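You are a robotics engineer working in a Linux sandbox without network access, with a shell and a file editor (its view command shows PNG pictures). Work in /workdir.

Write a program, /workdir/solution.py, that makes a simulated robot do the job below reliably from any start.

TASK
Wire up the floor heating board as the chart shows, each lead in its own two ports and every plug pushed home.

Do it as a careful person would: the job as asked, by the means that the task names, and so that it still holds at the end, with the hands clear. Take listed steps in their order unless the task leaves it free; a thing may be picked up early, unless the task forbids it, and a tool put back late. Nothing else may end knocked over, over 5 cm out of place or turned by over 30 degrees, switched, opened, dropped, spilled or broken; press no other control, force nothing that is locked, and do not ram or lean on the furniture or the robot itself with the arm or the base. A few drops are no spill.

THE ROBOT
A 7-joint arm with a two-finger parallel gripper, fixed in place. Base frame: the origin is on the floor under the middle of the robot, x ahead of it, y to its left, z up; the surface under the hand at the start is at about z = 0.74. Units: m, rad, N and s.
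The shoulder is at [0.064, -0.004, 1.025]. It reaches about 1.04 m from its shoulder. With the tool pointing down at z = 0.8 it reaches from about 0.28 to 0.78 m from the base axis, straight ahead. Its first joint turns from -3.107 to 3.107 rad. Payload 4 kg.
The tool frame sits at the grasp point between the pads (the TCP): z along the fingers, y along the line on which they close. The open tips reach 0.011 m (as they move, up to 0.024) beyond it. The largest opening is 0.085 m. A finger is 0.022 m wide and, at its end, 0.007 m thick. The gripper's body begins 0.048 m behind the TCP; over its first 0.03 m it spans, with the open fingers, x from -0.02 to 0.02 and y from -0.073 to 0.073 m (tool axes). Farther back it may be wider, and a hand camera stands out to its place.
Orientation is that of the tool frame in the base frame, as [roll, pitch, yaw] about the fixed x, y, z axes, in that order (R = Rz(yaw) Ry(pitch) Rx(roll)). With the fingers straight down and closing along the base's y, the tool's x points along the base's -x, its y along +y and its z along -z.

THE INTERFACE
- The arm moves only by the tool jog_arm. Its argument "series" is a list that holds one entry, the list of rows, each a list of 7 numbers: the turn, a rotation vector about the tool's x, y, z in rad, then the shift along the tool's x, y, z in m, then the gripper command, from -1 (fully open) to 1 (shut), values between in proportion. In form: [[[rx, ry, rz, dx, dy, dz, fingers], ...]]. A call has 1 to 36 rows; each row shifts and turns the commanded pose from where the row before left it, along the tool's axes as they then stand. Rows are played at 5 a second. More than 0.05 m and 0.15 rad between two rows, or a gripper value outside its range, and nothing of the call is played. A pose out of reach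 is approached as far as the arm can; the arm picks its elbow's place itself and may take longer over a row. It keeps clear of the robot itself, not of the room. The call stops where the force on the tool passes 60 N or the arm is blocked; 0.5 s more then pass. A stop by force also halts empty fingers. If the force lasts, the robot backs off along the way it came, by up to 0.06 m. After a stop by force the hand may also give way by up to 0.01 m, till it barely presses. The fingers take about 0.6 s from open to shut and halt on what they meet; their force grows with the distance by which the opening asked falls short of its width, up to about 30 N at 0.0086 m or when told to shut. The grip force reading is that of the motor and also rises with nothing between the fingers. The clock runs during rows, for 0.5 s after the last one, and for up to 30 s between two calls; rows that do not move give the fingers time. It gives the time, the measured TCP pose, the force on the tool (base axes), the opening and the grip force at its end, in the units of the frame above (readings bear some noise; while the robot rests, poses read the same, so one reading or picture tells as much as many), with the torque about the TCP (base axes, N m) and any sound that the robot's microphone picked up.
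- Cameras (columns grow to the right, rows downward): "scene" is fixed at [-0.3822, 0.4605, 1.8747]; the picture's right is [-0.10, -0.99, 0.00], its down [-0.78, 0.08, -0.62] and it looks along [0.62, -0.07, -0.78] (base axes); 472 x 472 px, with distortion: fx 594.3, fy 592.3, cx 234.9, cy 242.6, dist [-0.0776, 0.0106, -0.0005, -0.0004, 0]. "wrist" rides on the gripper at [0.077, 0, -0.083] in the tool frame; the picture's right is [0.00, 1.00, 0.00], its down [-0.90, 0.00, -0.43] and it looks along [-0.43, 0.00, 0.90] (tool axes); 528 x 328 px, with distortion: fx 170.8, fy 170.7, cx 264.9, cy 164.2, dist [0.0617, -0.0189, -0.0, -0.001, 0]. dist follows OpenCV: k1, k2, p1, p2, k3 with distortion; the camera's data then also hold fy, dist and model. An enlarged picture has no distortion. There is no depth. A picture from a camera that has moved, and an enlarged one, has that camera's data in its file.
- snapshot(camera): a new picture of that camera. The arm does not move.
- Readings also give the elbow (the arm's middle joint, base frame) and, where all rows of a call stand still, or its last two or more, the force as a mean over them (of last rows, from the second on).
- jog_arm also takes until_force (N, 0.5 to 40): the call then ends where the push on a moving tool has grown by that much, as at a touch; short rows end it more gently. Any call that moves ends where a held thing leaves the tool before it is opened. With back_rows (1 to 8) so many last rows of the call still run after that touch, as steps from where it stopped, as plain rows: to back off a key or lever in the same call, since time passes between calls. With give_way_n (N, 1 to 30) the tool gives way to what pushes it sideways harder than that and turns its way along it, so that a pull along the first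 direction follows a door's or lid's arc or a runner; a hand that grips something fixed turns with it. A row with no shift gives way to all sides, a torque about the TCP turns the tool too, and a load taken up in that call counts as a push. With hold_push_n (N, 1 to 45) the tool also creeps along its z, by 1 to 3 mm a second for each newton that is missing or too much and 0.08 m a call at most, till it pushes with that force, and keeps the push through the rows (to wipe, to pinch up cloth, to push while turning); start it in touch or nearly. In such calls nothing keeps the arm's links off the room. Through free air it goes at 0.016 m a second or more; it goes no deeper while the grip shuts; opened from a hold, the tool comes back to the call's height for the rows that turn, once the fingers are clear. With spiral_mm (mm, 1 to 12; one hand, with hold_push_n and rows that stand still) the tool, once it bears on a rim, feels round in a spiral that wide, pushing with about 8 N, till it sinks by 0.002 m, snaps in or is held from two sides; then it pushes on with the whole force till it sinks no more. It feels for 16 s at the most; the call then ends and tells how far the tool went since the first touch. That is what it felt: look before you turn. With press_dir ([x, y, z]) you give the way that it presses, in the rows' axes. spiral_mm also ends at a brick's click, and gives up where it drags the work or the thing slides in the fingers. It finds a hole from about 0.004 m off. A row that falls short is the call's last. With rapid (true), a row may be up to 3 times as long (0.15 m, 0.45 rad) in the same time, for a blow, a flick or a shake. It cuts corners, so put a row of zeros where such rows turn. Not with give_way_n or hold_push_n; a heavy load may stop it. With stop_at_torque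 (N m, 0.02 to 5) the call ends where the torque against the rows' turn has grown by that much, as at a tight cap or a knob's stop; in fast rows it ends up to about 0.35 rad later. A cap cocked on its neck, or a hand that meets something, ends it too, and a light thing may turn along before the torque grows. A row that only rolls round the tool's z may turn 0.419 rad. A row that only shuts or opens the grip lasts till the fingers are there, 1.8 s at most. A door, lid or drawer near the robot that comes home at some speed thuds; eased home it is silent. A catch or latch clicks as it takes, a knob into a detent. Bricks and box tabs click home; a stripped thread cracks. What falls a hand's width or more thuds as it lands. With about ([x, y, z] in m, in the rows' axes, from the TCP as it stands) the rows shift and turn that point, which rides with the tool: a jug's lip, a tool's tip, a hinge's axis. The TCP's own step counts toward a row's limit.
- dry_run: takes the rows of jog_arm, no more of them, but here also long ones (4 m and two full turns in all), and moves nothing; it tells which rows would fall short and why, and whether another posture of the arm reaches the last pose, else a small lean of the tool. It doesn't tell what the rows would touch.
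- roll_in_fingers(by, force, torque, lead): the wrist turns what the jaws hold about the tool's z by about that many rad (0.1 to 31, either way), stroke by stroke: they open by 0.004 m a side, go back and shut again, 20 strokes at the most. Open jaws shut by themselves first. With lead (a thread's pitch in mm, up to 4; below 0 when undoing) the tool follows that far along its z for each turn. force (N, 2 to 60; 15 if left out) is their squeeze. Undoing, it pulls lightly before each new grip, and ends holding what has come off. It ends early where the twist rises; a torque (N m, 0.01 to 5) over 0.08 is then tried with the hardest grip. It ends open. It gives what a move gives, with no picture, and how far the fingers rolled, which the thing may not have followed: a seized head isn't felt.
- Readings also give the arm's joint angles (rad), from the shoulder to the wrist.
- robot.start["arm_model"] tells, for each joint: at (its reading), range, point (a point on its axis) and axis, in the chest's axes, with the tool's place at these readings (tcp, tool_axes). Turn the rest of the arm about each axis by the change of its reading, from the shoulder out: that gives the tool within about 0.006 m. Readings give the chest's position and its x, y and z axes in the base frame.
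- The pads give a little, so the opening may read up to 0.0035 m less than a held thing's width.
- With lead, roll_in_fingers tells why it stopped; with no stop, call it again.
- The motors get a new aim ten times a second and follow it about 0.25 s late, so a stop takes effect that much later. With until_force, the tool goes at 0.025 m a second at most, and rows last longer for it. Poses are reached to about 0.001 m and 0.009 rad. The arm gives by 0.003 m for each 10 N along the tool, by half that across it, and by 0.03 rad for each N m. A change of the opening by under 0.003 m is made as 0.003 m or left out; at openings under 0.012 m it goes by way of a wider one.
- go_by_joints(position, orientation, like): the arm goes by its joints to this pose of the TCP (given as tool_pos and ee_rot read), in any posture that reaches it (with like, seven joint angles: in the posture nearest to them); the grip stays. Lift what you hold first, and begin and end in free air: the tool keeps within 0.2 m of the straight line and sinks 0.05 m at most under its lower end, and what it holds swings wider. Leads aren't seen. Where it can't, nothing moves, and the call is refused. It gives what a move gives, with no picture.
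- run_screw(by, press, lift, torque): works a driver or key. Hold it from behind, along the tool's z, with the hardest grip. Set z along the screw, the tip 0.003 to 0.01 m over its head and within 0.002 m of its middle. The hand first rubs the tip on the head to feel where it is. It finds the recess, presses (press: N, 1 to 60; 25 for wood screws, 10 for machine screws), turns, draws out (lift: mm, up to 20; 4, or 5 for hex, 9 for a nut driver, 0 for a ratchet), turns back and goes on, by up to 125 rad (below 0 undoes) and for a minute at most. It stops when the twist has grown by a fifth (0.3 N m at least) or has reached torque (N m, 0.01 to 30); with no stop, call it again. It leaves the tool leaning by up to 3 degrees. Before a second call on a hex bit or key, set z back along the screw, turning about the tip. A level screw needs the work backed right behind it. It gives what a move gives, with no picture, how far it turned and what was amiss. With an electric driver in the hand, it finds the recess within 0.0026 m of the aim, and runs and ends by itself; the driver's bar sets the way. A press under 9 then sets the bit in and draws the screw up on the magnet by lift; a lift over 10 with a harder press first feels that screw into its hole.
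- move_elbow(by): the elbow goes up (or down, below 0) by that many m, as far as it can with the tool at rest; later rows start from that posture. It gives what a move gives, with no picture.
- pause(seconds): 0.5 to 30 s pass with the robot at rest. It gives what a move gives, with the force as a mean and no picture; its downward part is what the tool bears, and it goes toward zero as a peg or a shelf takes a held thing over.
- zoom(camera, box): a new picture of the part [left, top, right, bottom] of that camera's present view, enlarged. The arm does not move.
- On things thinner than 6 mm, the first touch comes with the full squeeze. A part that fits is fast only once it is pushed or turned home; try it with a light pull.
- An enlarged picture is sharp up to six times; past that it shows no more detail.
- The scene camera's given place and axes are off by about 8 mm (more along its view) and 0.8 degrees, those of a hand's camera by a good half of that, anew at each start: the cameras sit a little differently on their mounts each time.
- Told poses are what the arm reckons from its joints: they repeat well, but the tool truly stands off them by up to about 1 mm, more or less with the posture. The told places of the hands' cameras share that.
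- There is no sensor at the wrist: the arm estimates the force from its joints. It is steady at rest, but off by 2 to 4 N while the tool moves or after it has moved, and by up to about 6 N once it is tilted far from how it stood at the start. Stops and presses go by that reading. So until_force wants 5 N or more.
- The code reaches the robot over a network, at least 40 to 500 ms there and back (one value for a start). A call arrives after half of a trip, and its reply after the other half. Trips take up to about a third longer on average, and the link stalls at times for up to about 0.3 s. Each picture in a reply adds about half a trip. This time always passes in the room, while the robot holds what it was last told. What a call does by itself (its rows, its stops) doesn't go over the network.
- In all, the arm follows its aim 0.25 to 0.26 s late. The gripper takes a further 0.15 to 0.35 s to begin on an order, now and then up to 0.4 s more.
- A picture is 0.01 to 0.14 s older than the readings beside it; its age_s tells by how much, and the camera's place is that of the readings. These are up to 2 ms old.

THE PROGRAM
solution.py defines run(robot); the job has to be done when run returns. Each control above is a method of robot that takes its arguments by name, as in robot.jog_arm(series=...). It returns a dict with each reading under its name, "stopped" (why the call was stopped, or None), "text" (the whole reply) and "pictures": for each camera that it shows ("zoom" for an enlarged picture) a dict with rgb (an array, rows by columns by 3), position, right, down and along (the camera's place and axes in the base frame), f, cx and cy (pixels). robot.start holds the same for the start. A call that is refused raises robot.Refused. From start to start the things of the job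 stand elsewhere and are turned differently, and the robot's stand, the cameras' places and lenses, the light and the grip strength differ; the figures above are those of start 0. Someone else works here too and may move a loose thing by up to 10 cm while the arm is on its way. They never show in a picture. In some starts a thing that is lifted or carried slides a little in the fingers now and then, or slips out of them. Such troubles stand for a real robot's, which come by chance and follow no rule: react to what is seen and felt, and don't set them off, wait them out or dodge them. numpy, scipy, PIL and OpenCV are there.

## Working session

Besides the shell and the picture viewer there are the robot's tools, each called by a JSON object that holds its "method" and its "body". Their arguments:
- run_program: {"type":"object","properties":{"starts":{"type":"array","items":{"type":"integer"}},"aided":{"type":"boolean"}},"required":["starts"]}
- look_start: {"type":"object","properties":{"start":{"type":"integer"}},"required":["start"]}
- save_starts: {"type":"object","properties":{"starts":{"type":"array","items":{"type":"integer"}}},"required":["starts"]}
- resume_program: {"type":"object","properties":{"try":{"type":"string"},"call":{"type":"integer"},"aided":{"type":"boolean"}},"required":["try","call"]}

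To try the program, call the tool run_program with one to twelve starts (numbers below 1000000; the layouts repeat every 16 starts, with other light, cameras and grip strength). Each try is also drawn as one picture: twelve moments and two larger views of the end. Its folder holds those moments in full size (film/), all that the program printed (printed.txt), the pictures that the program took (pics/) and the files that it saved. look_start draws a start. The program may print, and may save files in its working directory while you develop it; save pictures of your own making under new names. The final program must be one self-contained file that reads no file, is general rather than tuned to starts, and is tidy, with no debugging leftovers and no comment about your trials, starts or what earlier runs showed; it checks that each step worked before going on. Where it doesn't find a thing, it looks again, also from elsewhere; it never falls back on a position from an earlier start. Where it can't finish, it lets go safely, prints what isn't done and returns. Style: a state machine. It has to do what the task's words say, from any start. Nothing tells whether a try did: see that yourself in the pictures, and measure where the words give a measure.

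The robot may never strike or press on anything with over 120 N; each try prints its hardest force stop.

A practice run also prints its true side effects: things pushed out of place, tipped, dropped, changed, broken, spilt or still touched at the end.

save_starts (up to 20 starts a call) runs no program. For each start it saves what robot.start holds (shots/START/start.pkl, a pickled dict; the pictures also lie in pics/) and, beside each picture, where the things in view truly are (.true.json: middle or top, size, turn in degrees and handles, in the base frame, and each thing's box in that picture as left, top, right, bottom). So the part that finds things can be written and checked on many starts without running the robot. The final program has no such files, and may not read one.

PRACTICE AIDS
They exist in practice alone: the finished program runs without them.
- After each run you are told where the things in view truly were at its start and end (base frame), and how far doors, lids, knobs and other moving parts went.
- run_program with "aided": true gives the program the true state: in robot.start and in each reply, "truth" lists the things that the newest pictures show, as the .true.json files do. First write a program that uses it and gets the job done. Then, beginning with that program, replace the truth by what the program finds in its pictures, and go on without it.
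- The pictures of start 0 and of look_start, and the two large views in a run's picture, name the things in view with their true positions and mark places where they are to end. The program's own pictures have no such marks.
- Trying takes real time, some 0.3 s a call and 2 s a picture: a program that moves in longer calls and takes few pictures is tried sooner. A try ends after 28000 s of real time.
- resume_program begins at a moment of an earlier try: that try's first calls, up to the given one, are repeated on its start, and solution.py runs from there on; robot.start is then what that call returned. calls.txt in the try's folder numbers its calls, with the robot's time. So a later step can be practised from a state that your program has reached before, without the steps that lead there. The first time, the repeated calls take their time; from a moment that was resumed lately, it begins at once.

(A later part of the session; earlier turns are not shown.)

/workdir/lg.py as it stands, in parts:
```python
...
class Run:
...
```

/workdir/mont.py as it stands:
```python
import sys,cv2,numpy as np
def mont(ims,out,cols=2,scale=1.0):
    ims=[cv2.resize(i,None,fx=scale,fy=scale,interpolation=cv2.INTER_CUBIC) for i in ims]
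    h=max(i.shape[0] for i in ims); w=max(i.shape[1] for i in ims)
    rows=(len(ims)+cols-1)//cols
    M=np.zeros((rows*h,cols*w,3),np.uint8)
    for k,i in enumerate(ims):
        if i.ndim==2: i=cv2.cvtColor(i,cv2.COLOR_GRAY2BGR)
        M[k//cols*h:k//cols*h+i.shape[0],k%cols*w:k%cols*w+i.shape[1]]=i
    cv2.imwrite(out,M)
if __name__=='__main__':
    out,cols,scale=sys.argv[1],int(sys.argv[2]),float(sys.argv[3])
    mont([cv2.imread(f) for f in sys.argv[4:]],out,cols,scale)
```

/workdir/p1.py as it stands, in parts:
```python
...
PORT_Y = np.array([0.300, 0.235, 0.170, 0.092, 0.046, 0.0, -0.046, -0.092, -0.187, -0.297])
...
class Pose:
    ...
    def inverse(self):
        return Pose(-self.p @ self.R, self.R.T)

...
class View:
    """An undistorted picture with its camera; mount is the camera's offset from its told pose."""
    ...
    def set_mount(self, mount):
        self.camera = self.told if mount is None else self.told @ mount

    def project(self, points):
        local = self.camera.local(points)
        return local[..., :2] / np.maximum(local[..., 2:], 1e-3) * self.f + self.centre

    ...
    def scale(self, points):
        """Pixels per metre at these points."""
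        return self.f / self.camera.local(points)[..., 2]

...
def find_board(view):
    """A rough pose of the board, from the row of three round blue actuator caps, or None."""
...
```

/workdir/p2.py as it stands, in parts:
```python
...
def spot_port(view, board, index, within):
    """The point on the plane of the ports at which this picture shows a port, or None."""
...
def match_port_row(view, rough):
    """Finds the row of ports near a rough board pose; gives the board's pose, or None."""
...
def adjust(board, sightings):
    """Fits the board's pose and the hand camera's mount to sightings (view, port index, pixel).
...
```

```bash
cd /workdir; cat lg.py dev.py; cat runs/020_start606/dbg.txt; ls runs/020_start606; grep ' board ' runs/0[12]*/dbg.txt | tail -50
```

```text
import pickle,sys,glob
import core
from core import *
from mont import mont
core.dbg=lambda *a: None
np.set_printoptions(precision=3,suppress=True,linewidth=190)
class Run:
    def __init__(s,run):
        if not run.startswith('runs/'): run='runs/'+run
        s.L=pickle.load(open(run+'/log.pkl','rb')); s.V={}
        for i,(n,k,r) in enumerate(s.L):
            if 'tool_pos' in r: cur=Pose(np.array(r['tool_pos']),Rotation.from_euler('xyz',r['ee_rot']).as_matrix())
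            if n=='zoom': s.V[i]=View(r['pictures']['zoom'],None,cur)
        try:
            s.board,s.mount=[Pose(*x) for x in pickle.load(open(run+'/state.pkl','rb'))]
        except FileNotFoundError:
            V=list(s.V.values()); P=s.L[0][2]['pictures']
            board=find_board(View(P['scene'])) or find_board(View(P['wrist']))
            board=match_port_row(V[0],board); S=[]; mount=None
            for v in V[:8]:
                v.set_mount(mount)
                for i in range(10):
                    p=spot_port(v,board,i,0.011)
                    if p is not None: S.append((v,i,v.project(p)))
                board,mount,mis=adjust(board,S)
            s.board,s.mount=board,mount
        for v in s.V.values(): v.set_mount(s.mount)
    def im(s,i):
        im=s.V[i].rgb[...,::-1].astype(np.uint8).copy(); cv2.putText(im,str(i),(4,16),0,0.55,(255,0,255),2); return im
def maskim(m):
    im2=np.full(m.seen.shape+(3,),255,np.uint8); im2[~m.seen]=128
    for c,col in zip(COLOURS,((0,0,255),(255,0,0),(0,220,220),(0,180,0),(0,0,0))): im2[m.masks[c]]=col
    return im2
if __name__=='__main__':
    R=Run(sys.argv[1]); cols=int(sys.argv[2]); sc=float(sys.argv[3])
    mont([R.im(int(i)) for i in sys.argv[4:]],'v/a.png',cols,sc)


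# ======== development recorder (not part of the final program)
import pickle as _pickle, time as _time
class _Recorder:
    def __init__(s, robot):
        s._r = robot; s.start = robot.start; s.Refused = robot.Refused; s.log = [('start', {}, robot.start)]
    def __getattr__(s, name):
        fn = getattr(s._r, name)
        def call(**kw):
            r = fn(**kw); s.log.append((name, kw, r))
            extra = [x for x in r['text'].split('\n') if x.startswith('heard')]
            if r.get('stopped') or extra: dbg('      [call %d %s t=%s] %s %s' % (len(s.log) - 1, name, r.get('time'), r.get('stopped'), extra))
            return r
        return call
_run = run
def run(robot):
    rec = _Recorder(robot); globals()['REC'] = rec
    try: _run(rec)
    finally:
        _pickle.dump(rec.log, open('log.pkl', 'wb'))
        import gc
        for j in gc.get_objects():
            if type(j).__name__ == 'Job' and j.board is not None and j.hand.mount is not None:
                _pickle.dump([(j.board.p, j.board.R), (j.hand.mount.p, j.hand.mount.R)], open('state.pkl', 'wb'))
np.set_printoptions(precision=4,suppress=True,linewidth=190)
_lines = []
def dbg(*a):
    _lines.append(' '.join(['[%d]' % (len(REC.log)-1)] + [str(x) for x in a])); open('dbg.txt', 'w').write('\n'.join(_lines) + '\n')
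def dbg_truth(job, expected):
    for t in REC.log[-1][2].get('truth') or []:
        if t['name'] == job.colour + ' plug' and np.linalg.norm(np.array(t['centre']) - expected.p) < 0.02:
            dbg('*T', (expected.local(t['centre']) * 1000).round(1), t.get('tilt'), t.get('foot_top_z'))
[0] -- FIND_BOARD None None t 0.0
[2] posture [0.141, 0.122, -0.705, 1.651, -3.058, -1.395, -0.08] 15.1
[4] -- MEASURE_PORTS None None t 17.3
[24] board [0.465  0.3875 0.7854] 45.674950364126694 [-3.2404  2.9224 -2.5086] 0.2634210254996077 36
[24] -- READ_CHART None None t 48.8
[27] {'red': [0, 3], 'blue': [1, 5], 'yellow': [2, 4], 'green': [7, 8], 'black': [6, 9]}
[27] -- SURVEY None None t 53.9
calls.txt
dbg.txt
film
film.png
log.pkl
pics
printed.txt
solution.py
runs/010_start2/dbg.txt:[24] board [0.6069 0.3834 0.7853] 45.02952935268084 [ 1.0285 -0.9127  1.7804] 0.1964531882110553 36
runs/010_start3/dbg.txt:[24] board [0.43   0.418  0.7844] 45.10763646144331 [0.2479 0.5897 2.2426] 0.1517056075609941 37
runs/011_start4/dbg.txt:[24] board [0.5728 0.3459 0.7854] 45.00600093510415 [-0.6497 -2.3639 -4.5489] 0.15573534330510205 34
runs/011_start5/dbg.txt:[24] board [0.5718 0.2759 0.7855] 45.073885961527104 [ 1.0116 -4.7301 10.9314] 0.11682787204568652 36
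runs/011_start6/dbg.txt:[24] board [0.4656 0.4519 0.7844] 44.99502796257539 [-2.0685 -1.6235 -2.3913] 0.12601048715852672 37
runs/011_start7/dbg.txt:[24] board [0.5712 0.2762 0.785 ] 45.005225727538196 [ 1.5421  1.0263 -0.8989] 0.11684257014819473 36
runs/011_start8/dbg.txt:[24] board [0.5717 0.3467 0.7856] 44.95606570440516 [-0.7923 -4.0621 -6.1416] 0.1253201342977993 33
runs/011_start9/dbg.txt:[24] board [0.5017 0.3465 0.7856] 44.947061939931906 [-0.2515  1.5165 -0.91  ] 0.14795531710588458 36
runs/012_start16/dbg.txt:[24] board [0.5385 0.381  0.7856] 44.94783696587507 [-2.5434  0.4166  6.7299] 0.09731621602588475 34
runs/012_start17/dbg.txt:[24] board [0.6436 0.346  0.785 ] 45.01205779103633 [-0.0795 -3.2229 -2.0317] 0.14667051903459452 35
runs/012_start18/dbg.txt:[24] board [0.6095 0.3816 0.7854] 44.939434339710395 [-1.3135 -1.6626  3.9494] 0.1819629192186606 36
runs/012_start20/dbg.txt:[24] board [0.5726 0.3466 0.7853] 45.08526894789146 [ 1.3717 -0.6401  3.601 ] 0.17306501678832698 37
runs/012_start22/dbg.txt:[24] board [0.466  0.4513 0.7844] 45.07533248873774 [-0.5184  0.17   -3.6899] 0.19970556388478528 34
runs/012_start25/dbg.txt:[24] board [0.5026 0.3456 0.7856] 44.98262063098249 [-0.2653  1.0228  3.6857] 0.13431606308414942 37
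runs/013_start10/dbg.txt:[24] board [0.5013 0.3456 0.7855] 44.99850521437132 [-0.5874 -4.6649 -4.7398] 0.15997722866543074 36
runs/013_start11/dbg.txt:[24] board [0.5722 0.4164 0.7849] 44.97807548650211 [-0.7763  0.9681 -1.5048] 0.14664361164921125 37
runs/013_start13/dbg.txt:[24] board [0.4667 0.4534 0.7853] 45.133488724898235 [-2.4654 -2.4042  1.5742] 0.1419929845025828 36
runs/013_start15/dbg.txt:[24] board [0.4658 0.3828 0.7858] 45.01828897663238 [-0.4465 -2.0325  8.7303] 0.1595263360581172 36
runs/013_start60005/dbg.txt:[24] board [0.5736 0.276  0.7858] 45.018596880036164 [ 3.5051 -2.0007 -6.7517] 0.11166666686356855 35
runs/013_start70007/dbg.txt:[24] board [0.5718 0.2756 0.7859] 45.06154503550456 [4.4453 0.3251 7.5137] 0.12650053615469684 35
runs/015_start12/dbg.txt:[24] board [0.4665 0.453  0.7859] 44.97332216123985 [ -4.1207  -4.5087 -19.6014] 0.13130615312648386 23
runs/015_start14/dbg.txt:[24] board [0.4657 0.3828 0.7855] 45.03021869085449 [ 0.7439  1.7437 -3.4395] 0.1618789851716553 34
runs/015_start50003/dbg.txt:[24] board [0.4319 0.4169 0.7856] 44.96861358486081 [ 1.664  -0.9517 -5.3228] 0.2171793670854471 36
runs/015_start80008/dbg.txt:[24] board [0.5732 0.3458 0.7854] 44.89357854251447 [-3.46   -0.5888  3.5821] 0.20928200408055483 36
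runs/016_start101/dbg.txt:[24] board [0.573  0.2744 0.7854] 44.983710470328575 [ 1.5251 -3.5717 -5.9021] 0.10594903241022742 35
runs/016_start202/dbg.txt:[24] board [0.5021 0.3474 0.7854] 45.00869735466822 [1.8334 1.8041 2.8772] 0.11633899317649374 36
runs/016_start303/dbg.txt:[24] board [0.4656 0.3818 0.7855] 45.004105065845785 [-3.2518 -1.012   7.3931] 0.14485394279421637 36
runs/016_start404/dbg.txt:[24] board [0.5728 0.3475 0.7855] 45.00326381529426 [ 2.9717 -3.0177 -3.3764] 0.11786753246302317 35
runs/016_start505/dbg.txt:[24] board [0.5028 0.3448 0.7857] 44.93886485080813 [-3.6179 -2.2016 -9.1397] 0.13537088317616552 31
runs/016_start606/dbg.txt:[24] board [0.4651 0.3881 0.7869] 45.860036193934654 [-3.7867  5.4714 -3.7601] 0.33508548423564455 39
runs/020_start606/dbg.txt:[24] board [0.465  0.3875 0.7854] 45.674950364126694 [-3.2404  2.9224 -2.5086] 0.2634210254996077 36
runs/020_start707/dbg.txt:[24] board [0.4312 0.4166 0.7859] 44.99348827388299 [-2.6132 -0.6339 -6.1349] 0.167229092357058 36
runs/020_start711/dbg.txt:[24] board [0.5719 0.2766 0.7857] 45.02577786557019 [3.4518 0.6982 3.69  ] 0.09499416446180332 37
runs/020_start719/dbg.txt:[24] board [0.4664 0.3824 0.7857] 44.98018251597316 [ 2.1668 -5.2215  4.9371] 0.099576816876545 34
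runs/020_start721/dbg.txt:[24] board [0.6431 0.3471 0.7858] 45.004887955673674 [ 4.9858 -3.9052  1.77  ] 0.10868017674231698 36
runs/020_start730/dbg.txt:[24] board [0.5027 0.3455 0.785 ] 44.96964396857137 [-4.9431 -1.7957 -5.5523] 0.1454097676617879 36
runs/020_start733/dbg.txt:[24] board [0.4666 0.4528 0.785 ] 45.04021684614677 [ 1.8721 -5.3984  0.1206] 0.14318180427217359 36
runs/020_start734/dbg.txt:[24] board [0.4646 0.3812 0.7848] 44.99100216310099 [ 3.8     1.3358 -8.4481] 0.25364086380427575 32
runs/020_start744/dbg.txt:[24] board [0.5721 0.3456 0.7855] 45.06022925535988 [-4.9443 -3.3941 -1.3224] 0.16537003141138404 36
runs/020_start751/dbg.txt:[26] board [0.4664 0.382  0.7849] 45.02690945700142 [ 2.1032 -0.5928 -5.0057] 0.13707809416124916 34
runs/020_start752/dbg.txt:[24] board [0.5376 0.3807 0.7857] 44.949377455805234 [-1.1868 -0.931  -0.6335] 0.14801574146347754 35
runs/020_start757/dbg.txt:[24] board [0.5718 0.2755 0.7853] 45.14711908165963 [ 0.2261 -1.7631 -9.635 ] 0.09854258103396069 33
```

```bash
cd /workdir; cat p3.py p4.py p5.py
```

```text
# ---------------------------------------------------------------- reading

def lettering(grey, widest_gap):
    """The writing in the middle of a patch, cut to its outline, light on dark; or None."""
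    ink = np.abs(grey - np.median(grey))
    rows, columns = ink.shape
    middle = ink[:, columns * 3 // 8:columns * 5 // 8]
    ink = np.clip(ink / max(np.percentile(middle, 98), 1.0), 0, 1)
    mask = np.zeros(ink.shape, np.uint8)
    for part in blobs(ink > 0.5, least=6):
        x, _, width, height = cv2.boundingRect(part)
        if x > 0 and x + width < columns and rows / 4 < height < rows:
            mask[tuple(part.astype(int).T[::-1])] = 1
    words = blobs(cv2.dilate(mask, np.ones((3, widest_gap), np.uint8)))
    if not words:
        return None
    left, top, width, height = cv2.boundingRect(max(words, key=len))
    x, y, width, height = cv2.boundingRect(mask[top:top + height, left:left + width])
    return ink[top + y:top + y + height, left + x:left + x + width]


def read_label(view, board, index):
    """The writing above a port."""
    width = 0.024 if index in BOX_PORTS else 0.064
    grid = face_grid(board, PORT_Y[index], LABEL_HEIGHT, (width, 0.014), 0.00025)
    return lettering(view.rectify(grid).mean(2), 13)


def writing_likeness(a, b):
    """Near 1 where two cut-out writings say the same, whatever their size and weight."""
    aspects = [w.shape[1] / w.shape[0] for w in (a, b)]
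    size = (int(24 * np.mean(aspects)), 24)
    a, b = (cv2.GaussianBlur(np.pad(cv2.resize(w, size, interpolation=cv2.INTER_AREA), 2), (0, 0), 1.2)
            for w in (a, b))
    return np.corrcoef(a.ravel(), b.ravel())[0, 1] - 0.3 * abs(np.log(aspects[0] / aspects[1]))


def pair_writings(these, those):
    """For each of these, the index of the same writing among those; None if in doubt."""
    if any(w is None for w in these + those):
        return None
    likeness = np.array([[writing_likeness(a, b) for b in those] for a in these])
    rows, columns = linear_sum_assignment(likeness, maximize=True)
    totals = sorted(likeness[rows, order].sum() for order in itertools.permutations(columns))
    sure = likeness[rows, columns].min() > 0.55 and totals[-1] - totals[-2] > 0.2
    return columns if sure else None


def chart_bars(view, board):
    """The two ends (device side first) of each coloured bar of the chart, in pixels."""
    masks = colour_masks(view.rgb, bright_colour(view.rgb))
    bars = {}
    for colour in COLOURS[:4]:
        for pixels in sorted(blobs(masks[colour], least=60), key=len, reverse=True):
            centre = pixels.mean(0)
            axis = np.linalg.svd(pixels - centre, full_matrices=False)[2]
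            along, across = ((pixels - centre) @ axis.T).T
            ends = np.array([pixels[along < along.min() + 0.11 * np.ptp(along)].mean(0),
                             pixels[along > along.max() - 0.11 * np.ptp(along)].mean(0)])
            places = board.local(view.hit(ends, board.p + 0.08 * UP, UP))
            if 5 < np.ptp(along) / (np.ptp(across) + 1) < 14 and places[:, 0].min() > 0.1:
                bars[colour] = ends[np.argsort(-places[:, 1])]
                break
    return bars


def read_chart(view, board):
    """The rows of the chart as {colour: (device name, socket letter)}, or None."""
    bars = chart_bars(view, board)
    if len(bars) < 4:
        return None
    across = sum(right - left for left, right in bars.values())
    order = sorted(bars, key=lambda colour: bars[colour].mean(0) @ [-across[1], across[0]])
    length, pitch = 200, 50
    sheet = np.stack(np.meshgrid(np.arange(-190.0, 270), np.arange(5.0 * pitch) - 25), -1)
    for black_row in range(5):
        colours = order[:black_row] + ["black"] + order[black_row:]
        drawn = np.array([[x, pitch * colours.index(c)] for c in order for x in (0, length)], float)
        seen = np.concatenate([bars[c] for c in order]).astype(float)
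        to_picture, _ = cv2.findHomography(drawn, seen)
        if to_picture is None or np.abs(cv2.perspectiveTransform(drawn[None], to_picture)[0] - seen).max() > 3:
            continue
        pixels = cv2.perspectiveTransform(sheet, to_picture)
        lines = sample(view.rgb, pixels).mean(2).reshape(5, pitch, -1)
        black_bar = lines[black_row, 24:27, 190:190 + length]
        if view.holds(pixels).all() and np.percentile(black_bar, 90) < 0.55 * np.median(lines):
            return {colour: (lettering(line[2:37, :175], 17), lettering(line[:39, 410:], 3))
                    for colour, line in zip(colours, lines)}
    return None


def wiring_plan(chart, labels):
    """The two ports of each colour, or None if the chart's words can't be told apart."""
    devices, sockets = (pair_writings([chart[colour][side] for colour in COLOURS], [labels[i] for i in ports])
                        for side, ports in enumerate((DEVICE_PORTS, BOX_PORTS)))
    if devices is None or sockets is None:
        return None
    return {colour: sorted((DEVICE_PORTS[d], BOX_PORTS[s])) for colour, d, s in zip(COLOURS, devices, sockets)}


# ---------------------------------------------------------------- plugs

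def plug_solids():
    """Points whose hulls are the body, the boot and the first stretch of the cord."""
    quarter = np.linspace(0, np.pi / 2, 4)
    octant = np.array([[np.cos(a) * np.cos(b), np.sin(a) * np.cos(b), np.sin(b)] for a in quarter for b in quarter])
    corner = np.array([BODY_LENGTH, BODY_WIDTH, BODY_WIDTH]) / 2 - BODY_ROUNDING + BODY_ROUNDING * octant
    body = np.vstack([corner * signs for signs in itertools.product((1, -1), repeat=3)])
    angles = np.linspace(0, 2 * np.pi, 20, endpoint=False)

    def ring(behind, radius):
        return np.array([[-BODY_LENGTH / 2 - behind, radius * np.cos(a), radius * np.sin(a)] for a in angles])

    return (body, np.vstack([ring(0, BOOT_RADII[0]), ring(BOOT_LENGTH, BOOT_RADII[1])]),
            np.vstack([ring(0, CORD_RADIUS), ring(BOOT_LENGTH + 0.008, CORD_RADIUS)]))


PLUG_SOLIDS = plug_solids()
EDGE_INSET = 0.4    # pixels by which blur and shading draw a plug's edge inward
COLOUR_CONTRAST = {"red": (1, -1, 0), "blue": (-1, 0, 1), "yellow": (0, 1, -1), "green": (-1, 1, 0),
                   "black": (-1 / 3, -1 / 3, -1 / 3)}


def paint_hulls(shape, outlines):
    """A mask of the convex hulls of several sets of (column, row)."""
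    mask = np.zeros(shape, np.uint8)
    for points in outlines:
        hull = cv2.convexHull(np.round(np.clip(points, -1e4, 1e4) * 16).astype(np.int32))
        cv2.fillConvexPoly(mask, hull, 1, shift=4)
    return mask


def box_corners(low, high):
    return np.array(list(itertools.product(*zip(low, high))))


def plug_outline(view, plug, spacing):
    """Points of the plug (its own frame) on its outline in the picture, and the outward normals."""
    solids = [view.project(plug(solid)).astype(np.float32) for solid in PLUG_SOLIDS]
    orders = [cv2.convexHull(pixels, returnPoints=False)[:, 0] for pixels in solids]
    hulls = [pixels[order] for pixels, order in zip(solids, orders)]
    points, normals = [], []
    for k in (0, 1):
        loop = np.append(orders[k], orders[k][0])
        sides = np.diff(solids[k][loop], axis=0)
        run = np.append(0, np.cumsum(np.linalg.norm(sides, axis=1)))
        for s in np.arange(0, run[-1], spacing):
            i = np.searchsorted(run, s, side="right") - 1
            share = (s - run[i]) / (run[i + 1] - run[i])
            pixel = tuple(float(v) for v in solids[k][loop[i]] + share * sides[i])
            if all(cv2.pointPolygonTest(hulls[j], pixel, True) < -2 for j in range(3) if j != k):
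                points.append((1 - share) * PLUG_SOLIDS[k][loop[i]] + share * PLUG_SOLIDS[k][loop[i + 1]])
                normals.append(np.array([sides[i][1], -sides[i][0]]) / (run[i + 1] - run[i]))
    return np.array(points), np.array(normals)


def plug_edges(view, colour, plug, span, between_pads):
    """Looks for the edge of a colour within span of a plug's outline.

    Gives the outline's points that have one, their normals, the edge pixels, and the share found."""
    scale = view.scale(plug.p)
    points, normals = plug_outline(view, plug, max(0.0006 * scale, 1.0))
    if between_pads:
        visible = np.abs(points[:, 1]) < BODY_WIDTH / 2 - 0.0008
        points, normals = points[visible], normals[visible]
    pixels = view.project(plug(points))
    steps = np.arange(-np.ceil(span * scale) - 4, np.ceil(span * scale) + 4.1, 0.5)
    probes = pixels[:, None] + steps[:, None] * normals[:, None]
    values = sample(view.rgb, probes) / view.table_colour @ np.array(COLOUR_CONTRAST[colour])
    inside = sample(view.masks[colour], probes) > 0.5
    fall = (values[:, 6:-10] - values[:, 10:-6]) * (inside[:, :-16] & ~inside[:, 16:] & view.holds(probes[:, 8:-8], 3))
    found = fall.max(1) > 0.025
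    peak = np.clip(fall - 0.75 * fall.max(1, keepdims=True), 0, None)[found]
    peak *= np.abs(np.arange(fall.shape[1]) - peak.argmax(1)[:, None]) <= 3
    edges = pixels[found] + normals[found] * (peak @ steps[8:-8] / peak.sum(1) + EDGE_INSET)[:, None]
    return points[found], normals[found], edges, found.mean()


def fit_plug(views, colour, guess, freedom, between_pads=False):
    """Fits a plug's outline to pictures.

    freedom gives how far it may shift along and turn about its own axes.  Gives the pose and the
    share of the outline that lies on an edge of that colour, in the worst picture."""
    def posed(x):
        return guess @ Pose(x[:3], Rotation.from_rotvec(x[3:]).as_matrix())

    def errors(x):
        return [((view.project(posed(x)(points)) - edges) * normals).sum(1) / view.scale(guess.p)
                for view, (points, normals, edges, _) in zip(views, traced)]

    def misfits(x):
        scaled = np.concatenate(errors(x)) / (span / 3)
        return np.concatenate([scaled / (1 + scaled ** 2) ** 0.35, x / freedom])

    if not all(view.scale(guess.p) > 0 and view.holds(view.project(guess.p)) for view in views):
        return guess, 0.0
    x = np.zeros(6)
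    for span in (0.004, 0.003, 0.002, 0.001, 0.001):
        traced = [plug_edges(view, colour, posed(x), span, between_pads) for view in views]
        if min(len(points) for points, *_ in traced) < 12:
            return guess, 0.0
        x = least_squares(misfits, x, x_scale=freedom, max_nfev=15).x
    return posed(x), min(share * np.mean(np.abs(error) < max(0.0005, 1 / view.scale(guess.p)))
                         for view, (*_, share), error in zip(views, traced, errors(x)))


def best_fit(view, colour, guesses, freedom, between_pads=False):
    """The best of the fits that begin at several guesses."""
    return max((fit_plug([view], colour, guess, freedom, between_pads) for guess in guesses), key=lambda fit: fit[1])


class TableMap:
    """What one picture shows on a level over the table, seen from above, a cell to the millimetre.

    frame gives the map's middle, its level and its upward direction (x); seated are the plugs in ports."""

    def __init__(self, view, board, frame, size, seated):
        self.view = view
        self.grid = Grid(frame.p, -frame.R[:, 1], -frame.R[:, 0], size, 0.001)
        points = self.grid.points()
        pixels = view.project(points)
        fingers = [view.project(view.tool(box_corners((-0.014, -wide, back), (0.014, wide, front))))
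                   for wide, back, front in ((0.035, -0.02, FINGER_REACH + 0.002), (0.075, -0.05, -0.012))]
        plugged = [view.project(plug(solid)) for plug in seated for solid in PLUG_SOLIDS[:2]]
        covered = cv2.dilate(paint_hulls(view.rgb.shape[:2], fingers + plugged), disc(5))
        x, y, _ = np.moveaxis(board.local(points), -1, 0)
        on_board = (x > BOARD_FRONT) & (np.abs(y) < BOARD_HALF_LENGTH + 0.3 * np.maximum(x, 0))
        self.seen = view.holds(pixels) & ~on_board & (sample(covered, pixels) == 0)
        self.masks = {colour: (sample(mask, pixels) > 0.5) & self.seen for colour, mask in view.masks.items()}
        self.things = np.any(list(self.masks.values()), axis=0)

    def shadow(self, plug, shape=None, shift=0):
        """The cells that a plug with this pose hides."""
        outlines = [self.grid.cells(self.view.hit(self.view.project(plug(solid)), self.grid.corner, UP)) + shift
                    for solid in PLUG_SOLIDS]
        return paint_hulls(shape or self.seen.shape, outlines)

    def crossings(self):
        """For pairs of colours (upper, lower), over how many cells the one is seen to interrupt the other."""
        masks = {colour: cv2.medianBlur(mask.astype(np.uint8), 3) for colour, mask in self.masks.items()}
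        wide = {colour: grown(mask, 5) for colour, mask in masks.items()}
        found = Counter()
        for lower in COLOURS:
            for a, b in itertools.combinations(blobs(masks[lower], least=80), 2):
                distances, nearest = KDTree(b).query(a)
                closest = distances.argmin()
                columns, rows = np.linspace(a[closest], b[nearest[closest]], 20).round().astype(int).T
                for upper in COLOURS:
                    if upper != lower and distances.min() < 70 and wide[upper][rows, columns].mean() > 0.6:
                        found[upper, lower] += distances.min()
        return found

    def plugs(self, colour):
        """The loose plugs of a colour as (score, pose), the clearest first."""
        half, slack = 42, 10
        own = self.masks[colour].astype(np.float32)
        evidence = own - (self.seen & ~self.things)
        thickness = cv2.GaussianBlur(own, (0, 0), 4.5)
        peaks = (thickness > 0.45) & (thickness == cv2.dilate(thickness, disc(15))) & (cv2.blur(own, (61, 61)) < 0.45)
        own, evidence = (np.pad(image, half + slack) for image in (own, evidence))
        found = []
        for cell in (part.mean(0).round().astype(int) for part in blobs(peaks)):
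            window = np.s_[cell[1]:cell[1] + 2 * (half + slack) + 1, cell[0]:cell[0] + 2 * (half + slack) + 1]
            tried = []
            for heading in np.arange(0, 2 * np.pi, np.pi / 18):
                plug = Pose(self.grid.point(cell), rotation(heading))
                inner = self.shadow(plug, (2 * half + 1,) * 2, half - cell)
                rim = (cv2.dilate(inner, disc(9)) - cv2.dilate(inner, disc(3))).astype(np.float32)
                scores = (cv2.matchTemplate(evidence[window], inner.astype(np.float32), cv2.TM_CCORR) / inner.sum()
                          - cv2.matchTemplate(own[window], rim, cv2.TM_CCORR) / rim.sum())
                _, score, _, at = cv2.minMaxLoc(scores)
                tried.append((score, Pose(self.grid.point(cell + at - slack), plug.R)))
            found.append(max(tried, key=lambda entry: entry[0]))
        return distinct([entry for entry in found if entry[0] > 0.35])


def distinct(plugs):
    """Of several (score, pose) at one place, keeps the clearest."""
    kept = []
    for score, plug in sorted(plugs, key=lambda entry: -entry[0]):
        if all(np.linalg.norm(plug.p - other.p) > 0.016 for _, other in kept):
            kept.append((score, plug))
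    return kept


# ---------------------------------------------------------------- planning

def seat(board, port, back=0.0):
    """The pose of a plug that is home in a port, or stands back from there."""
    return Pose(board([-BODY_LENGTH / 2 - back, PORT_Y[port], 0.0]), board.R)


def at_height(pose, z):
    return Pose(np.array([*pose.p[:2], z]), pose.R)


def hand_points():
    """Points that fill the outline of the fingers, their links and the camera (tool frame)."""
    pad = GRASP_GAP / 2
    layers = ((FINGER_REACH, 0.0, 0.011, pad + 0.007), (-0.008, 0.0, 0.0135, pad + 0.014),
              (-0.016, 0.0, 0.0195, pad + 0.014), (-0.027, 0.0, 0.0195, pad + 0.032),
              (-0.070, 0.0, 0.0195, 0.068), (-0.065, 0.075, 0.025, 0.045))
    return np.array([[middle + x, y, z] for z, middle, deep, wide in layers
                     for x in np.linspace(-deep, deep, 5) for y in np.linspace(-wide, wide, 13)])


HAND_POINTS = hand_points()


def clear_of_board(tool, board, ports):
    """Whether the hand can come down to this pose beside the board and the plugs in these ports."""
    x, y, z = board.local(tool(HAND_POINTS)).T
    front = np.where(z < 0.018 - PORT_HEIGHT, BOARD_FRONT, -0.003)
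    hits = (x > front) & (np.abs(y) < BOARD_HALF_LENGTH) & (z < BOARD_TOP + 0.004)
    for port in ports:
        hits |= (x > -0.042) & (np.abs(y - PORT_Y[port]) < 0.011) & (z < 0.011)
    return not hits.any()


def lowest_tip(tool):
    """The height of the lowest corner of the finger tips."""
    corner = np.array([FINGER_WIDTH / 2, GRASP_GAP / 2 + FINGER_THICKNESS, FINGER_REACH])
    return tool(box_corners(corner * [-1, -1, 1], corner))[:, 2].min()


def with_tips_at(tool, z):
    return tool.shifted((z - lowest_tip(tool)) * UP)


def holding(plug, lean, roll=0.0):
    """The tool pose that holds a plug deep between the pads, leaning against its axis."""
    axes = rotation(plug.heading, plug.pitch, roll) @ hand_axes(0.0, lean)
    tool = Pose(plug([-GRIP_BEHIND, 0.0, 0.0]) - axes @ [0.0, 0.0, FINGER_REACH], axes)
    return with_tips_at(tool, plug.p[2] - BODY_WIDTH / 2 + LOW_LEVEL)


def loop_outline(ports):
    """Where the cord between two ports will stand, in the board's x and y."""
    middle, half = PORT_Y[ports].mean(), np.ptp(PORT_Y[ports]) / 2
    depth = np.sqrt(2 * (CORD_LENGTH / np.pi) ** 2 - half ** 2)
    angles = np.linspace(0, np.pi, 25)
    bow = np.column_stack([-BODY_LENGTH - BOOT_LENGTH - depth * np.sin(angles), middle + half * np.cos(angles)])
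    return np.vstack([[0, middle + half], bow, [0, middle - half]]).astype(np.float32)


def hindrance(ports, places):
    """How much a lead in these ports is in the way of plugs at these places (the board's x and y)."""
    outline = loop_outline(ports)
    inside = np.array([cv2.pointPolygonTest(outline, (float(x), float(y)), True) for x, y in places])
    from_port = np.abs(places[:, 1:] - PORT_Y[ports]).min(1)
    by_port = np.clip((places[:, 0] + 0.11) / 0.04, 0, 1) * np.exp(-(from_port / 0.045) ** 2)
    return 0.8 * (inside > 0) + 3 * np.exp(-(inside / 0.03) ** 2) + 4 * by_port


@dataclass(eq=False)
class LoosePlug:
    """A plug on the table; place is its x and y in the board's frame."""
    colour: str
    pose: Pose
    place: np.ndarray


class Layout:
    """The loose plugs, and what follows from their places for the order of the work.

    A plugged lead stands in a loop over the table and hinders the taking of plugs under it, and a
    lead that is lifted drags along those that lie on it.  So upper leads go first, and a plug that
    would end up under a loop is moved to a free spot beforehand."""

    SPOTS = np.array(list(itertools.product(np.arange(-0.21, -0.075, 0.01), np.arange(-0.42, 0.5, 0.01))))

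    def __init__(self, board, wiring, home, plugs, maps):
        self.board, self.wiring, self.home, self.plugs = board, wiring, home, plugs
        self.finished = [colour for colour in COLOURS if home >= set(wiring[colour])]
        self.loops = {colour: hindrance(wiring[colour], self.SPOTS) for colour in COLOURS}
        self.under = {(colour, plug): hindrance(wiring[colour], plug.place[None])[0]
                      for colour in COLOURS for plug in plugs}
        crossings = sum((table.crossings() for table in maps), Counter())
        self.lying_on = {(a, b) for a, b in crossings if crossings[a, b] > crossings[b, a] and a not in self.finished}
        columns, rows = maps[0].grid.cells(board(np.pad(self.SPOTS, ((0, 0), (0, 1))))).round().astype(int).T
        self.cords = {colour: grown(solid(np.any([table.masks[colour] for table in maps], 0), 3), 35)[rows, columns]
                      for colour in COLOURS}
        self.drawbacks = {plug: self.spot_drawbacks(plug) for plug in plugs}

    def plugs_of(self, colour):
        return sorted((plug for plug in self.plugs if plug.colour == colour), key=lambda plug: -plug.place[1])

    def spot_drawbacks(self, plug):
        """For each spot, what speaks against laying this plug there as things now lie."""
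        total = sum(1.5 * self.cords[colour] for colour in COLOURS if colour != plug.colour)
        total = total + sum(self.loops[colour] for colour in self.finished)
        for other in self.plugs:
            if other is not plug:
                total += 6 * np.exp(-(np.linalg.norm((self.SPOTS - other.place) / [0.055, 0.042], axis=1)) ** 4)
        far_ends = [other.place for other in self.plugs_of(plug.colour) if other is not plug]
        far_ends += [np.array([-0.07, PORT_Y[port]]) for port in self.wiring[plug.colour] if port in self.home]
        for end in far_ends:
            apart = (self.SPOTS[:, 1] - end[1]) * np.sign(plug.place[1] - end[1])
            total += 3 * (apart < 0.05) + 3 * (np.linalg.norm(self.SPOTS - end, axis=1) > 0.24)
        return total

    def best_spot(self, plug, start, earlier=()):
        """The cost and place of the best spot for a plug that is at start and has to wait for earlier leads."""
        costs = self.drawbacks[plug] + sum(self.loops[colour] for colour in earlier)
        costs = costs + 10 * np.linalg.norm(self.SPOTS - start, axis=1)
        return costs.min(), self.SPOTS[costs.argmin()]

    def waiting(self, plug, earlier, movable):
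        """What it costs that a plug waits for the earlier leads, and the spot to move it to, or None."""
        staying = sum(self.under[colour, plug] for colour in earlier)
        moving, spot = self.best_spot(plug, plug.place, earlier)
        moving += 1.0 + 0.5 * any(lower == plug.colour for _, lower in self.lying_on)
        return (moving, spot) if moving < staying and plug.colour in movable else (staying, None)

    def next_step(self, setbacks, movable):
        """The plug to take next, with its port, or else with the spot that it is to be moved to."""
        def cost(order):
            total = 20 * (setbacks[order[0]] // 4) + 12 * self.home.isdisjoint(self.wiring[order[0]])
            total += 5 * sum((later, sooner) in self.lying_on for sooner, later in itertools.combinations(order, 2))
            return total + sum(waiting(plug, frozenset(order[:order.index(plug.colour)]))[0] for plug in self.plugs)

        waiting = cache(lambda plug, earlier: self.waiting(plug, earlier, movable))
        order = min(itertools.permutations(sorted({plug.colour for plug in self.plugs})), key=cost)
        dbg('order', order, round(cost(order), 1), self.lying_on)
        for plug in self.plugs:
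            spot = waiting(plug, frozenset(order[:order.index(plug.colour)]))[1]
            if spot is not None and self.under[order[0], plug] > 0.5:
                return plug, None, spot
        return *self.first_end(order[0], setbacks[order[0]] % 4 > 1), None

    def first_end(self, colour, other_way):
        """The plug and port to begin with, so that the lead's other plug is neither dragged nor covered."""
        def strain(span):
            return 3 * max(0.06 - span, 0) + max(span - 0.22, 0)

        plugs, ports = self.plugs_of(colour), [port for port in self.wiring[colour] if port not in self.home]
        if len(plugs) < 2:
            return plugs[0], min(ports, key=lambda port: abs(PORT_Y[port] - plugs[0].place[1]))
        left_first = strain(PORT_Y[ports[0]] - plugs[1].place[1]) <= strain(plugs[0].place[1] - PORT_Y[ports[1]])
        end = int(left_first == other_way)
        return plugs[end], ports[end]


class Surroundings:
    """What lies around the place of a grasp: raised cords, other plugs, and cords flat on the table."""

    def __init__(self, maps, plug, colour, raised_colours):
        floor = maps[0]
        self.grid = floor.grid
        columns, rows = np.meshgrid(np.arange(floor.grid.columns), np.arange(floor.grid.rows))
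        self.x, self.y = 0.001 * (rows.mean() - rows), 0.001 * (columns.mean() - columns)
        shadow = floor.shadow(plug) > 0
        lying_on_it = {c for c in COLOURS if c != colour and (solid(floor.masks[c], 3) & shadow).sum() > 12}
        self.raised = np.zeros_like(shadow)
        for level in maps:
            x, y, _ = np.moveaxis(plug.local(level.grid.points()), -1, 0)
            own = grown(level.shadow(plug), 7) | ((x < 0) & (np.abs(y) < 0.008 - 0.6 * x))
            for c in set(raised_colours) | (lying_on_it if level is floor else set()):
                self.raised |= solid(level.masks[c] & ~(own & (c == colour)), 3)
        others = floor.things & ~grown(shadow, 5)
        self.bulky = grown(solid(others, 9), 9)
        self.flat = solid(others, 3) & ~self.raised
        self.unseen = ~floor.seen
        self.fingers = ((np.abs(self.x + GRIP_BEHIND) < FINGER_WIDTH / 2 + 0.002)
                        & (np.abs(self.y) < GRASP_GAP / 2 + FINGER_THICKNESS + 0.003))

    def tip_level(self):
        """How far down the finger tips can go."""
        beside = self.fingers & (np.abs(self.y) > 0.006)
        return OVER_CORD_LEVEL if (self.flat & beside).sum() > 8 else LOW_LEVEL

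    def entries(self, tolerance):
        """Shifts from the grasp to places where the fingers can come down and the plug go up, best first.

        tolerance is the number of cells of other things that may be in the way."""
        def count(things, shape):
            row, column = self.grid.rows // 2, self.grid.columns // 2
            kernel = shape[row - 30:row + 31, column - 30:column + 31]
            return cv2.filter2D(things.astype(np.float32), -1, kernel.astype(np.float32))

        nose = (self.x > 0) & (self.x < BODY_LENGTH / 2 + PIN_LENGTH + 0.002) & (np.abs(self.y) < 0.009)
        hits = count(self.raised, self.fingers | nose) + count(self.bulky, self.fingers)
        in_line = np.abs(self.y) < 0.0005
        free = (hits < tolerance) & (count(self.unseen, self.fingers) < 0.3 * self.fingers.sum())
        free &= (np.abs(self.x) < 0.075) & (np.abs(self.y) < 0.065)
        if (self.bulky & self.fingers).sum() > tolerance:
            free &= in_line
        cost = np.where(self.x < 0, -self.x, 1.5 * self.x) + np.where(in_line, 0.0, 0.025 + 1.5 * np.abs(self.y))
        cost += 0.001 * hits.round()
        cells = np.argwhere(free)[np.argsort(cost[free])][:3000:3, ::-1]
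        return self.grid.point(cells) - self.grid.point([self.grid.columns // 2, self.grid.rows // 2])


def cord_places(table, colour, plug):
    """Poses along a plug's cord, a centimetre apart, with x toward the plug."""
    place = Pose(plug([-BODY_LENGTH / 2 - 0.004, 0.0, 0.0]), rotation(plug.heading))
    own, turns = table.masks[colour].astype(np.float32), np.linspace(-0.7, 0.7, 29)
    for _ in range(20):
        rays = np.array([[place(rotation(turn) @ [-s, 0, 0]) for s in np.linspace(0.006, 0.024, 10)] for turn in turns])
        scores = sample(own, table.grid.cells(rays)).mean(1)
        if scores.max() < 0.2:
            return
        axes = place.R @ rotation(turns[scores > 0.85 * scores.max()].mean())
        place = Pose(place.p - 0.01 * axes[:, 0], axes)
        yield place


def cord_is_alone(maps, colour, place):
    """Whether the fingers would meet nothing but the one cord at this place."""
    patch = maps[0].grid.cells(Grid(place.p, place.R[:, 0], place.R[:, 1], (0.028, 0.036), 0.001).points())

    def count(mask):
        return sample(mask.astype(np.float32), patch).sum()

    others = sum(count(solid(table.masks[c], 3)) for table in maps for c in COLOURS if c != colour)
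    return others < 10 and 60 < count(maps[0].masks[colour]) < 200 and count(~maps[0].seen) < 100


@dataclass
class Grasp:
    """The tool's pose, its lean against the thing's axis, and the shift to where the hand comes down."""
    tool: Pose
    lean: float
    entry: np.ndarray
```

```bash
cd /workdir; cat > t13.py <<'E'
from lg import *
import sys
for run in sys.argv[1:]:
    R=Run(run)
    V=list(R.V.items())[:8]; P=R.L[0][2]['pictures']
    board=find_board(View(P['scene'])) or find_board(View(P['wrist']))
    V[0][1].set_mount(None)
    board=match_port_row(V[0][1],board); S=[]; mount=None
    print(run,'first',board.p,np.degrees(board.heading))
    for k,(n,v) in enumerate(V):
        v.set_mount(mount)
        for i in range(10):
            p=spot_port(v,board,i,0.012 if k==0 else 0.010)
            if p is not None: S.append((v,i,v.project(p)))
        board,mount,mis=adjust(board,S)
        print(n,board.p,np.degrees(board.heading),mount.p*1000,Rotation.from_matrix(mount.R).as_rotvec(),mis*1000,len(S))
    ids={id(v):n for n,v in V}
    for v,i,px in S:
        v.set_mount(mount); port=board([0,PORT_Y[i],0])
        print(ids[id(v)],i,((v.project(port)-px)/v.scale(port)*1000).round(2))
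E
python t13.py 020_start606; python lg.py 020_start606 3 1 4 6 9 12 15 18 21 24 2>&1 | tail -1; cat runs/020_start606/calls.txt | head -30
```

```text
020_start606 first [0.46  0.385 0.786] 45.672034869943055
4 [0.464 0.39  0.786] 45.60059812791856 [ 0.026  2.835 -2.269] [-0.004  0.001  0.002] 0.02368975486756417 10
6 [0.459 0.397 0.786] 46.898504062610876 [ 2.078 -4.886 -1.539] [-0.028  0.021 -0.012] 0.08628255275944464 13
9 [0.463 0.39  0.786] 45.55757354279643 [-1.132  6.21  -2.916] [0.008 0.004 0.002] 0.17797203468391704 17
12 [0.465 0.388 0.786] 45.89608915348322 [-3.334  1.794 -2.433] [-0.004  0.006 -0.002] 0.20000451589754104 22
15 [0.464 0.389 0.785] 45.855894010167006 [-3.573  2.143 -2.046] [-0.002  0.007 -0.003] 0.3268993398530747 27
18 [0.465 0.388 0.785] 45.68917577987451 [-3.496  3.345 -2.442] [ 0.001  0.004 -0.001] 0.3024130097707842 32
21 [0.465 0.388 0.785] 45.64530989721742 [-3.272  2.988 -2.398] [ 0.001  0.003 -0.   ] 0.2990532392365955 34
24 [0.465 0.388 0.785] 45.674950364126694 [-3.24   2.922 -2.509] [ 0.     0.003 -0.001] 0.2634210254996077 36
4 0 [0.35 0.55]
4 1 [0.34 0.37]
4 2 [0.37 0.29]
4 3 [0.35 0.21]
4 4 [0.31 0.11]
4 5 [0.3  0.08]
4 6 [0.24 0.1 ]
4 7 [0.15 0.03]
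4 8 [-0.03 -0.3 ]
4 9 [-0.24 -0.24]
6 0 [-1.85  0.01]
6 1 [-1.92  0.18]
6 2 [-2.16  0.42]
9 0 [-0.2 -1.4]
9 1 [ 0.12 -0.89]
9 2 [ 0.23 -0.36]
9 3 [-0.15  0.04]
12 2 [-0.09 -0.67]
12 3 [ 0.1  -0.42]
12 4 [ 0.1  -0.14]
12 5 [0.06 0.11]
12 6 [-0.03  0.43]
15 3 [-1.97 -0.05]
15 4 [-1.81  0.01]
15 5 [-1.7   0.05]
15 6 [-1.68  0.14]
15 7 [-1.75  0.18]
18 3 [-0.21 -0.32]
18 4 [-0.04 -0.03]
18 5 [0.13 0.28]
18 6 [0.23 0.57]
18 7 [0.32 0.84]
21 7 [ 1.15 -0.36]
21 8 [ 1.26 -0.05]
24 8 [ 1.06 -0.24]
24 9 [ 1.84 -0.38]
1 1.2 s jog_arm
2 15.1 s go_by_joints
3 17.3 s jog_arm
4 17.7 s zoom
5 20.7 s jog_arm
6 21.1 s zoom
7 22.5 s jog_arm
8 25.1 s jog_arm
9 25.5 s zoom
10 27.2 s jog_arm
11 30.3 s jog_arm
12 30.7 s zoom
13 32.5 s jog_arm
14 35.0 s jog_arm
15 35.4 s zoom
16 36.9 s jog_arm
17 39.3 s jog_arm
18 39.7 s zoom
19 41.3 s jog_arm
20 44.4 s jog_arm
21 44.8 s zoom
22 46.4 s jog_arm
23 48.8 s jog_arm
24 49.2 s zoom
25 50.6 s jog_arm
26 53.9 s jog_arm
27 54.3 s zoom
```

```bash
cd /workdir; cat > t14.py <<'E'
from lg import *
import sys
for run in sys.argv[1:]:
    R=Run(run)
    w=R.L[0][2]['pictures']['wrist']; print({k:v for k,v in w.items() if k!='rgb'})
    for n,v in list(R.V.items())[:9]:
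        p=R.L[n][2]['pictures']['zoom']
        c=v.tool.inverse()@v.told
        print(n,R.L[n][1]['box'],p['rgb'].shape,p['f'],p['cx'],p['cy'],p.get('age_s'),c.p*1000,Rotation.from_matrix(c.R).as_rotvec(), R.L[n-1][2]['joint angles'])
E
python t14.py 020_start606 015_start14
```

```text
{'position': array([ 0.381, -0.04 ,  1.187]), 'right': array([-0.006,  1.   , -0.001]), 'down': array([0.902, 0.006, 0.432]), 'along': array([ 0.432,  0.002, -0.902]), 'f': 170.8, 'cx': 264.9, 'cy': 164.2, 'fy': 170.7, 'dist': array([ 0.062, -0.019, -0.   , -0.001,  0.   ]), 'model': 'radial', 'age_s': 0.031}
4 [34, 11, 493, 296] (328, 528, 3) 203.1 264.4 175.8 0.048 [ 76.949   0.629 -82.695] [-0.349 -0.349  1.541] [-0.094, 0.134, -0.922, 2.168, -2.896, -0.452, -0.213]
6 [185, 118, 341, 215] (328, 528, 3) 580.9 269.7 156.4 0.056 [ 76.785   0.416 -82.466] [-0.351 -0.348  1.542] [1.192, 0.464, -0.283, 1.99, -2.143, -0.483, -1.478]
9 [155, 173, 358, 299] (328, 528, 3) 452.8 284.6 -21.0 0.042 [ 76.316  -0.03  -82.775] [-0.348 -0.35   1.54 ] [0.456, 0.829, -0.902, 1.609, -2.431, -1.068, -0.141]
12 [163, 172, 366, 298] (328, 528, 3) 452.7 264.5 -18.4 0.032 [ 76.584   0.828 -83.092] [-0.348 -0.349  1.54 ] [0.606, 0.716, -0.606, 1.625, -2.67, -0.949, -1.18]
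15 [187, 119, 342, 215] (328, 528, 3) 586.8 265.0 154.6 0.038 [ 76.856   1.202 -82.539] [-0.348 -0.351  1.542] [0.349, 0.379, -0.487, 2.203, -2.126, -0.178, -0.93]
18 [163, 172, 366, 298] (328, 528, 3) 452.7 264.5 -18.4 0.044 [ 76.167   0.559 -82.651] [-0.347 -0.35   1.541] [-0.005, 0.894, -1.011, 1.587, -2.33, -1.133, 0.197]
21 [164, 173, 367, 299] (328, 528, 3) 452.5 262.0 -20.9 0.035 [ 76.812   0.369 -82.764] [-0.351 -0.349  1.539] [0.15, 0.763, -0.723, 1.606, -2.574, -0.997, -0.85]
24 [187, 119, 343, 216] (328, 528, 3) 580.9 263.3 153.0 0.024 [ 76.736   0.572 -82.477] [-0.35  -0.347  1.541] [-0.562, 0.749, -1.021, 1.892, -2.342, -0.466, -0.042]
27 [76, 0, 453, 234] (328, 528, 3) 246.8 263.6 228.3 0.037 [ 76.999   0.222 -82.666] [-0.351 -0.349  1.542] [0.258, 0.616, -1.018, 1.124, -2.417, -1.089, -0.387]
{'position': array([0.333, 0.11 , 1.188]), 'right': array([0.001, 1.   , 0.002]), 'down': array([ 0.903, -0.001,  0.43 ]), 'along': array([ 0.43 ,  0.002, -0.903]), 'f': 170.8, 'cx': 264.9, 'cy': 164.2, 'fy': 170.7, 'dist': array([ 0.062, -0.019, -0.   , -0.001,  0.   ]), 'model': 'radial', 'age_s': 0.103}
4 [35, 11, 495, 297] (328, 528, 3) 202.3 262.5 175.4 0.077 [ 77.602   0.717 -82.666] [-0.35  -0.347  1.545] [-0.297, 0.415, -1.332, 2.086, -2.309, -0.637, -0.744]
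6 [187, 117, 342, 213] (328, 528, 3) 586.8 265.0 161.3 0.1 [ 76.921   0.378 -82.67 ] [-0.35  -0.346  1.544] [0.817, 0.599, -0.822, 1.979, -1.847, -0.761, -1.702]
9 [161, 170, 364, 296] (328, 528, 3) 452.5 269.5 -13.3 0.087 [ 76.725   0.382 -82.799] [-0.35  -0.347  1.542] [0.318, 1.002, -1.218, 1.604, -2.166, -1.255, -0.335]
12 [160, 170, 363, 297] (328, 528, 3) 452.7 272.0 -14.6 0.076 [ 77.185   0.609 -83.022] [-0.348 -0.346  1.543] [0.424, 0.848, -0.962, 1.625, -2.375, -1.087, -1.428]
15 [185, 118, 341, 215] (328, 528, 3) 580.9 269.7 156.4 0.102 [ 77.226   1.17  -82.757] [-0.348 -0.349  1.545] [0.01, 0.52, -0.969, 2.203, -1.731, -0.429, -1.295]
18 [160, 171, 363, 297] (328, 528, 3) 452.7 272.0 -15.9 0.105 [ 76.438   0.668 -83.15 ] [-0.351 -0.347  1.544] [-0.096, 1.035, -1.26, 1.597, -2.129, -1.29, 0.047]
21 [162, 172, 365, 298] (328, 528, 3) 452.7 267.0 -18.4 0.075 [ 77.552   0.505 -82.636] [-0.349 -0.347  1.543] [0.014, 0.881, -1.009, 1.611, -2.335, -1.121, -1.052]
24 [186, 119, 341, 216] (328, 528, 3) 580.9 268.1 153.0 0.091 [ 76.985   1.102 -82.613] [-0.349 -0.347  1.545] [-0.665, 0.902, -1.271, 1.908, -1.998, -0.653, -0.33]
27 [76, 0, 453, 234] (328, 528, 3) 246.8 263.6 228.3 0.08 [ 77.08    0.518 -82.585] [-0.349 -0.348  1.544] [0.185, 0.709, -1.271, 1.127, -2.194, -1.19, -0.499]
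```

View /workdir/v/a.png

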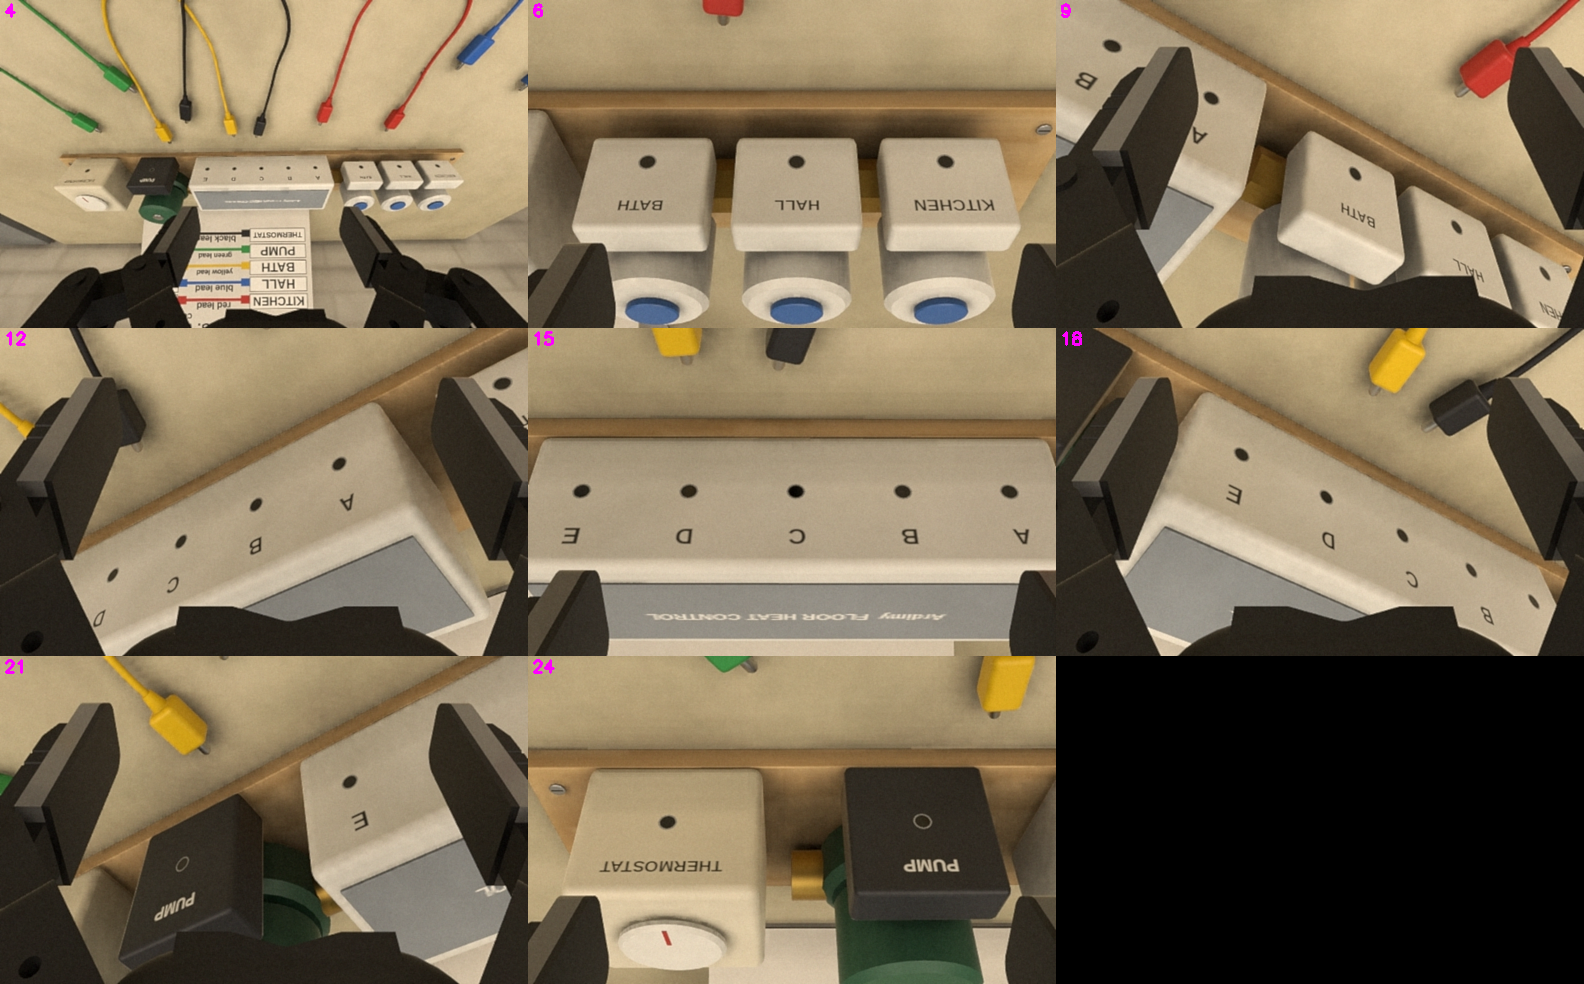

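{"method": "save_starts", "body": {"starts": [606,14]}}

```text
shots/606: start.pkl, pics/000_scene.true.json, pics/000_wrist.true.json
shots/14: start.pkl, pics/000_scene.true.json, pics/000_wrist.true.json
```

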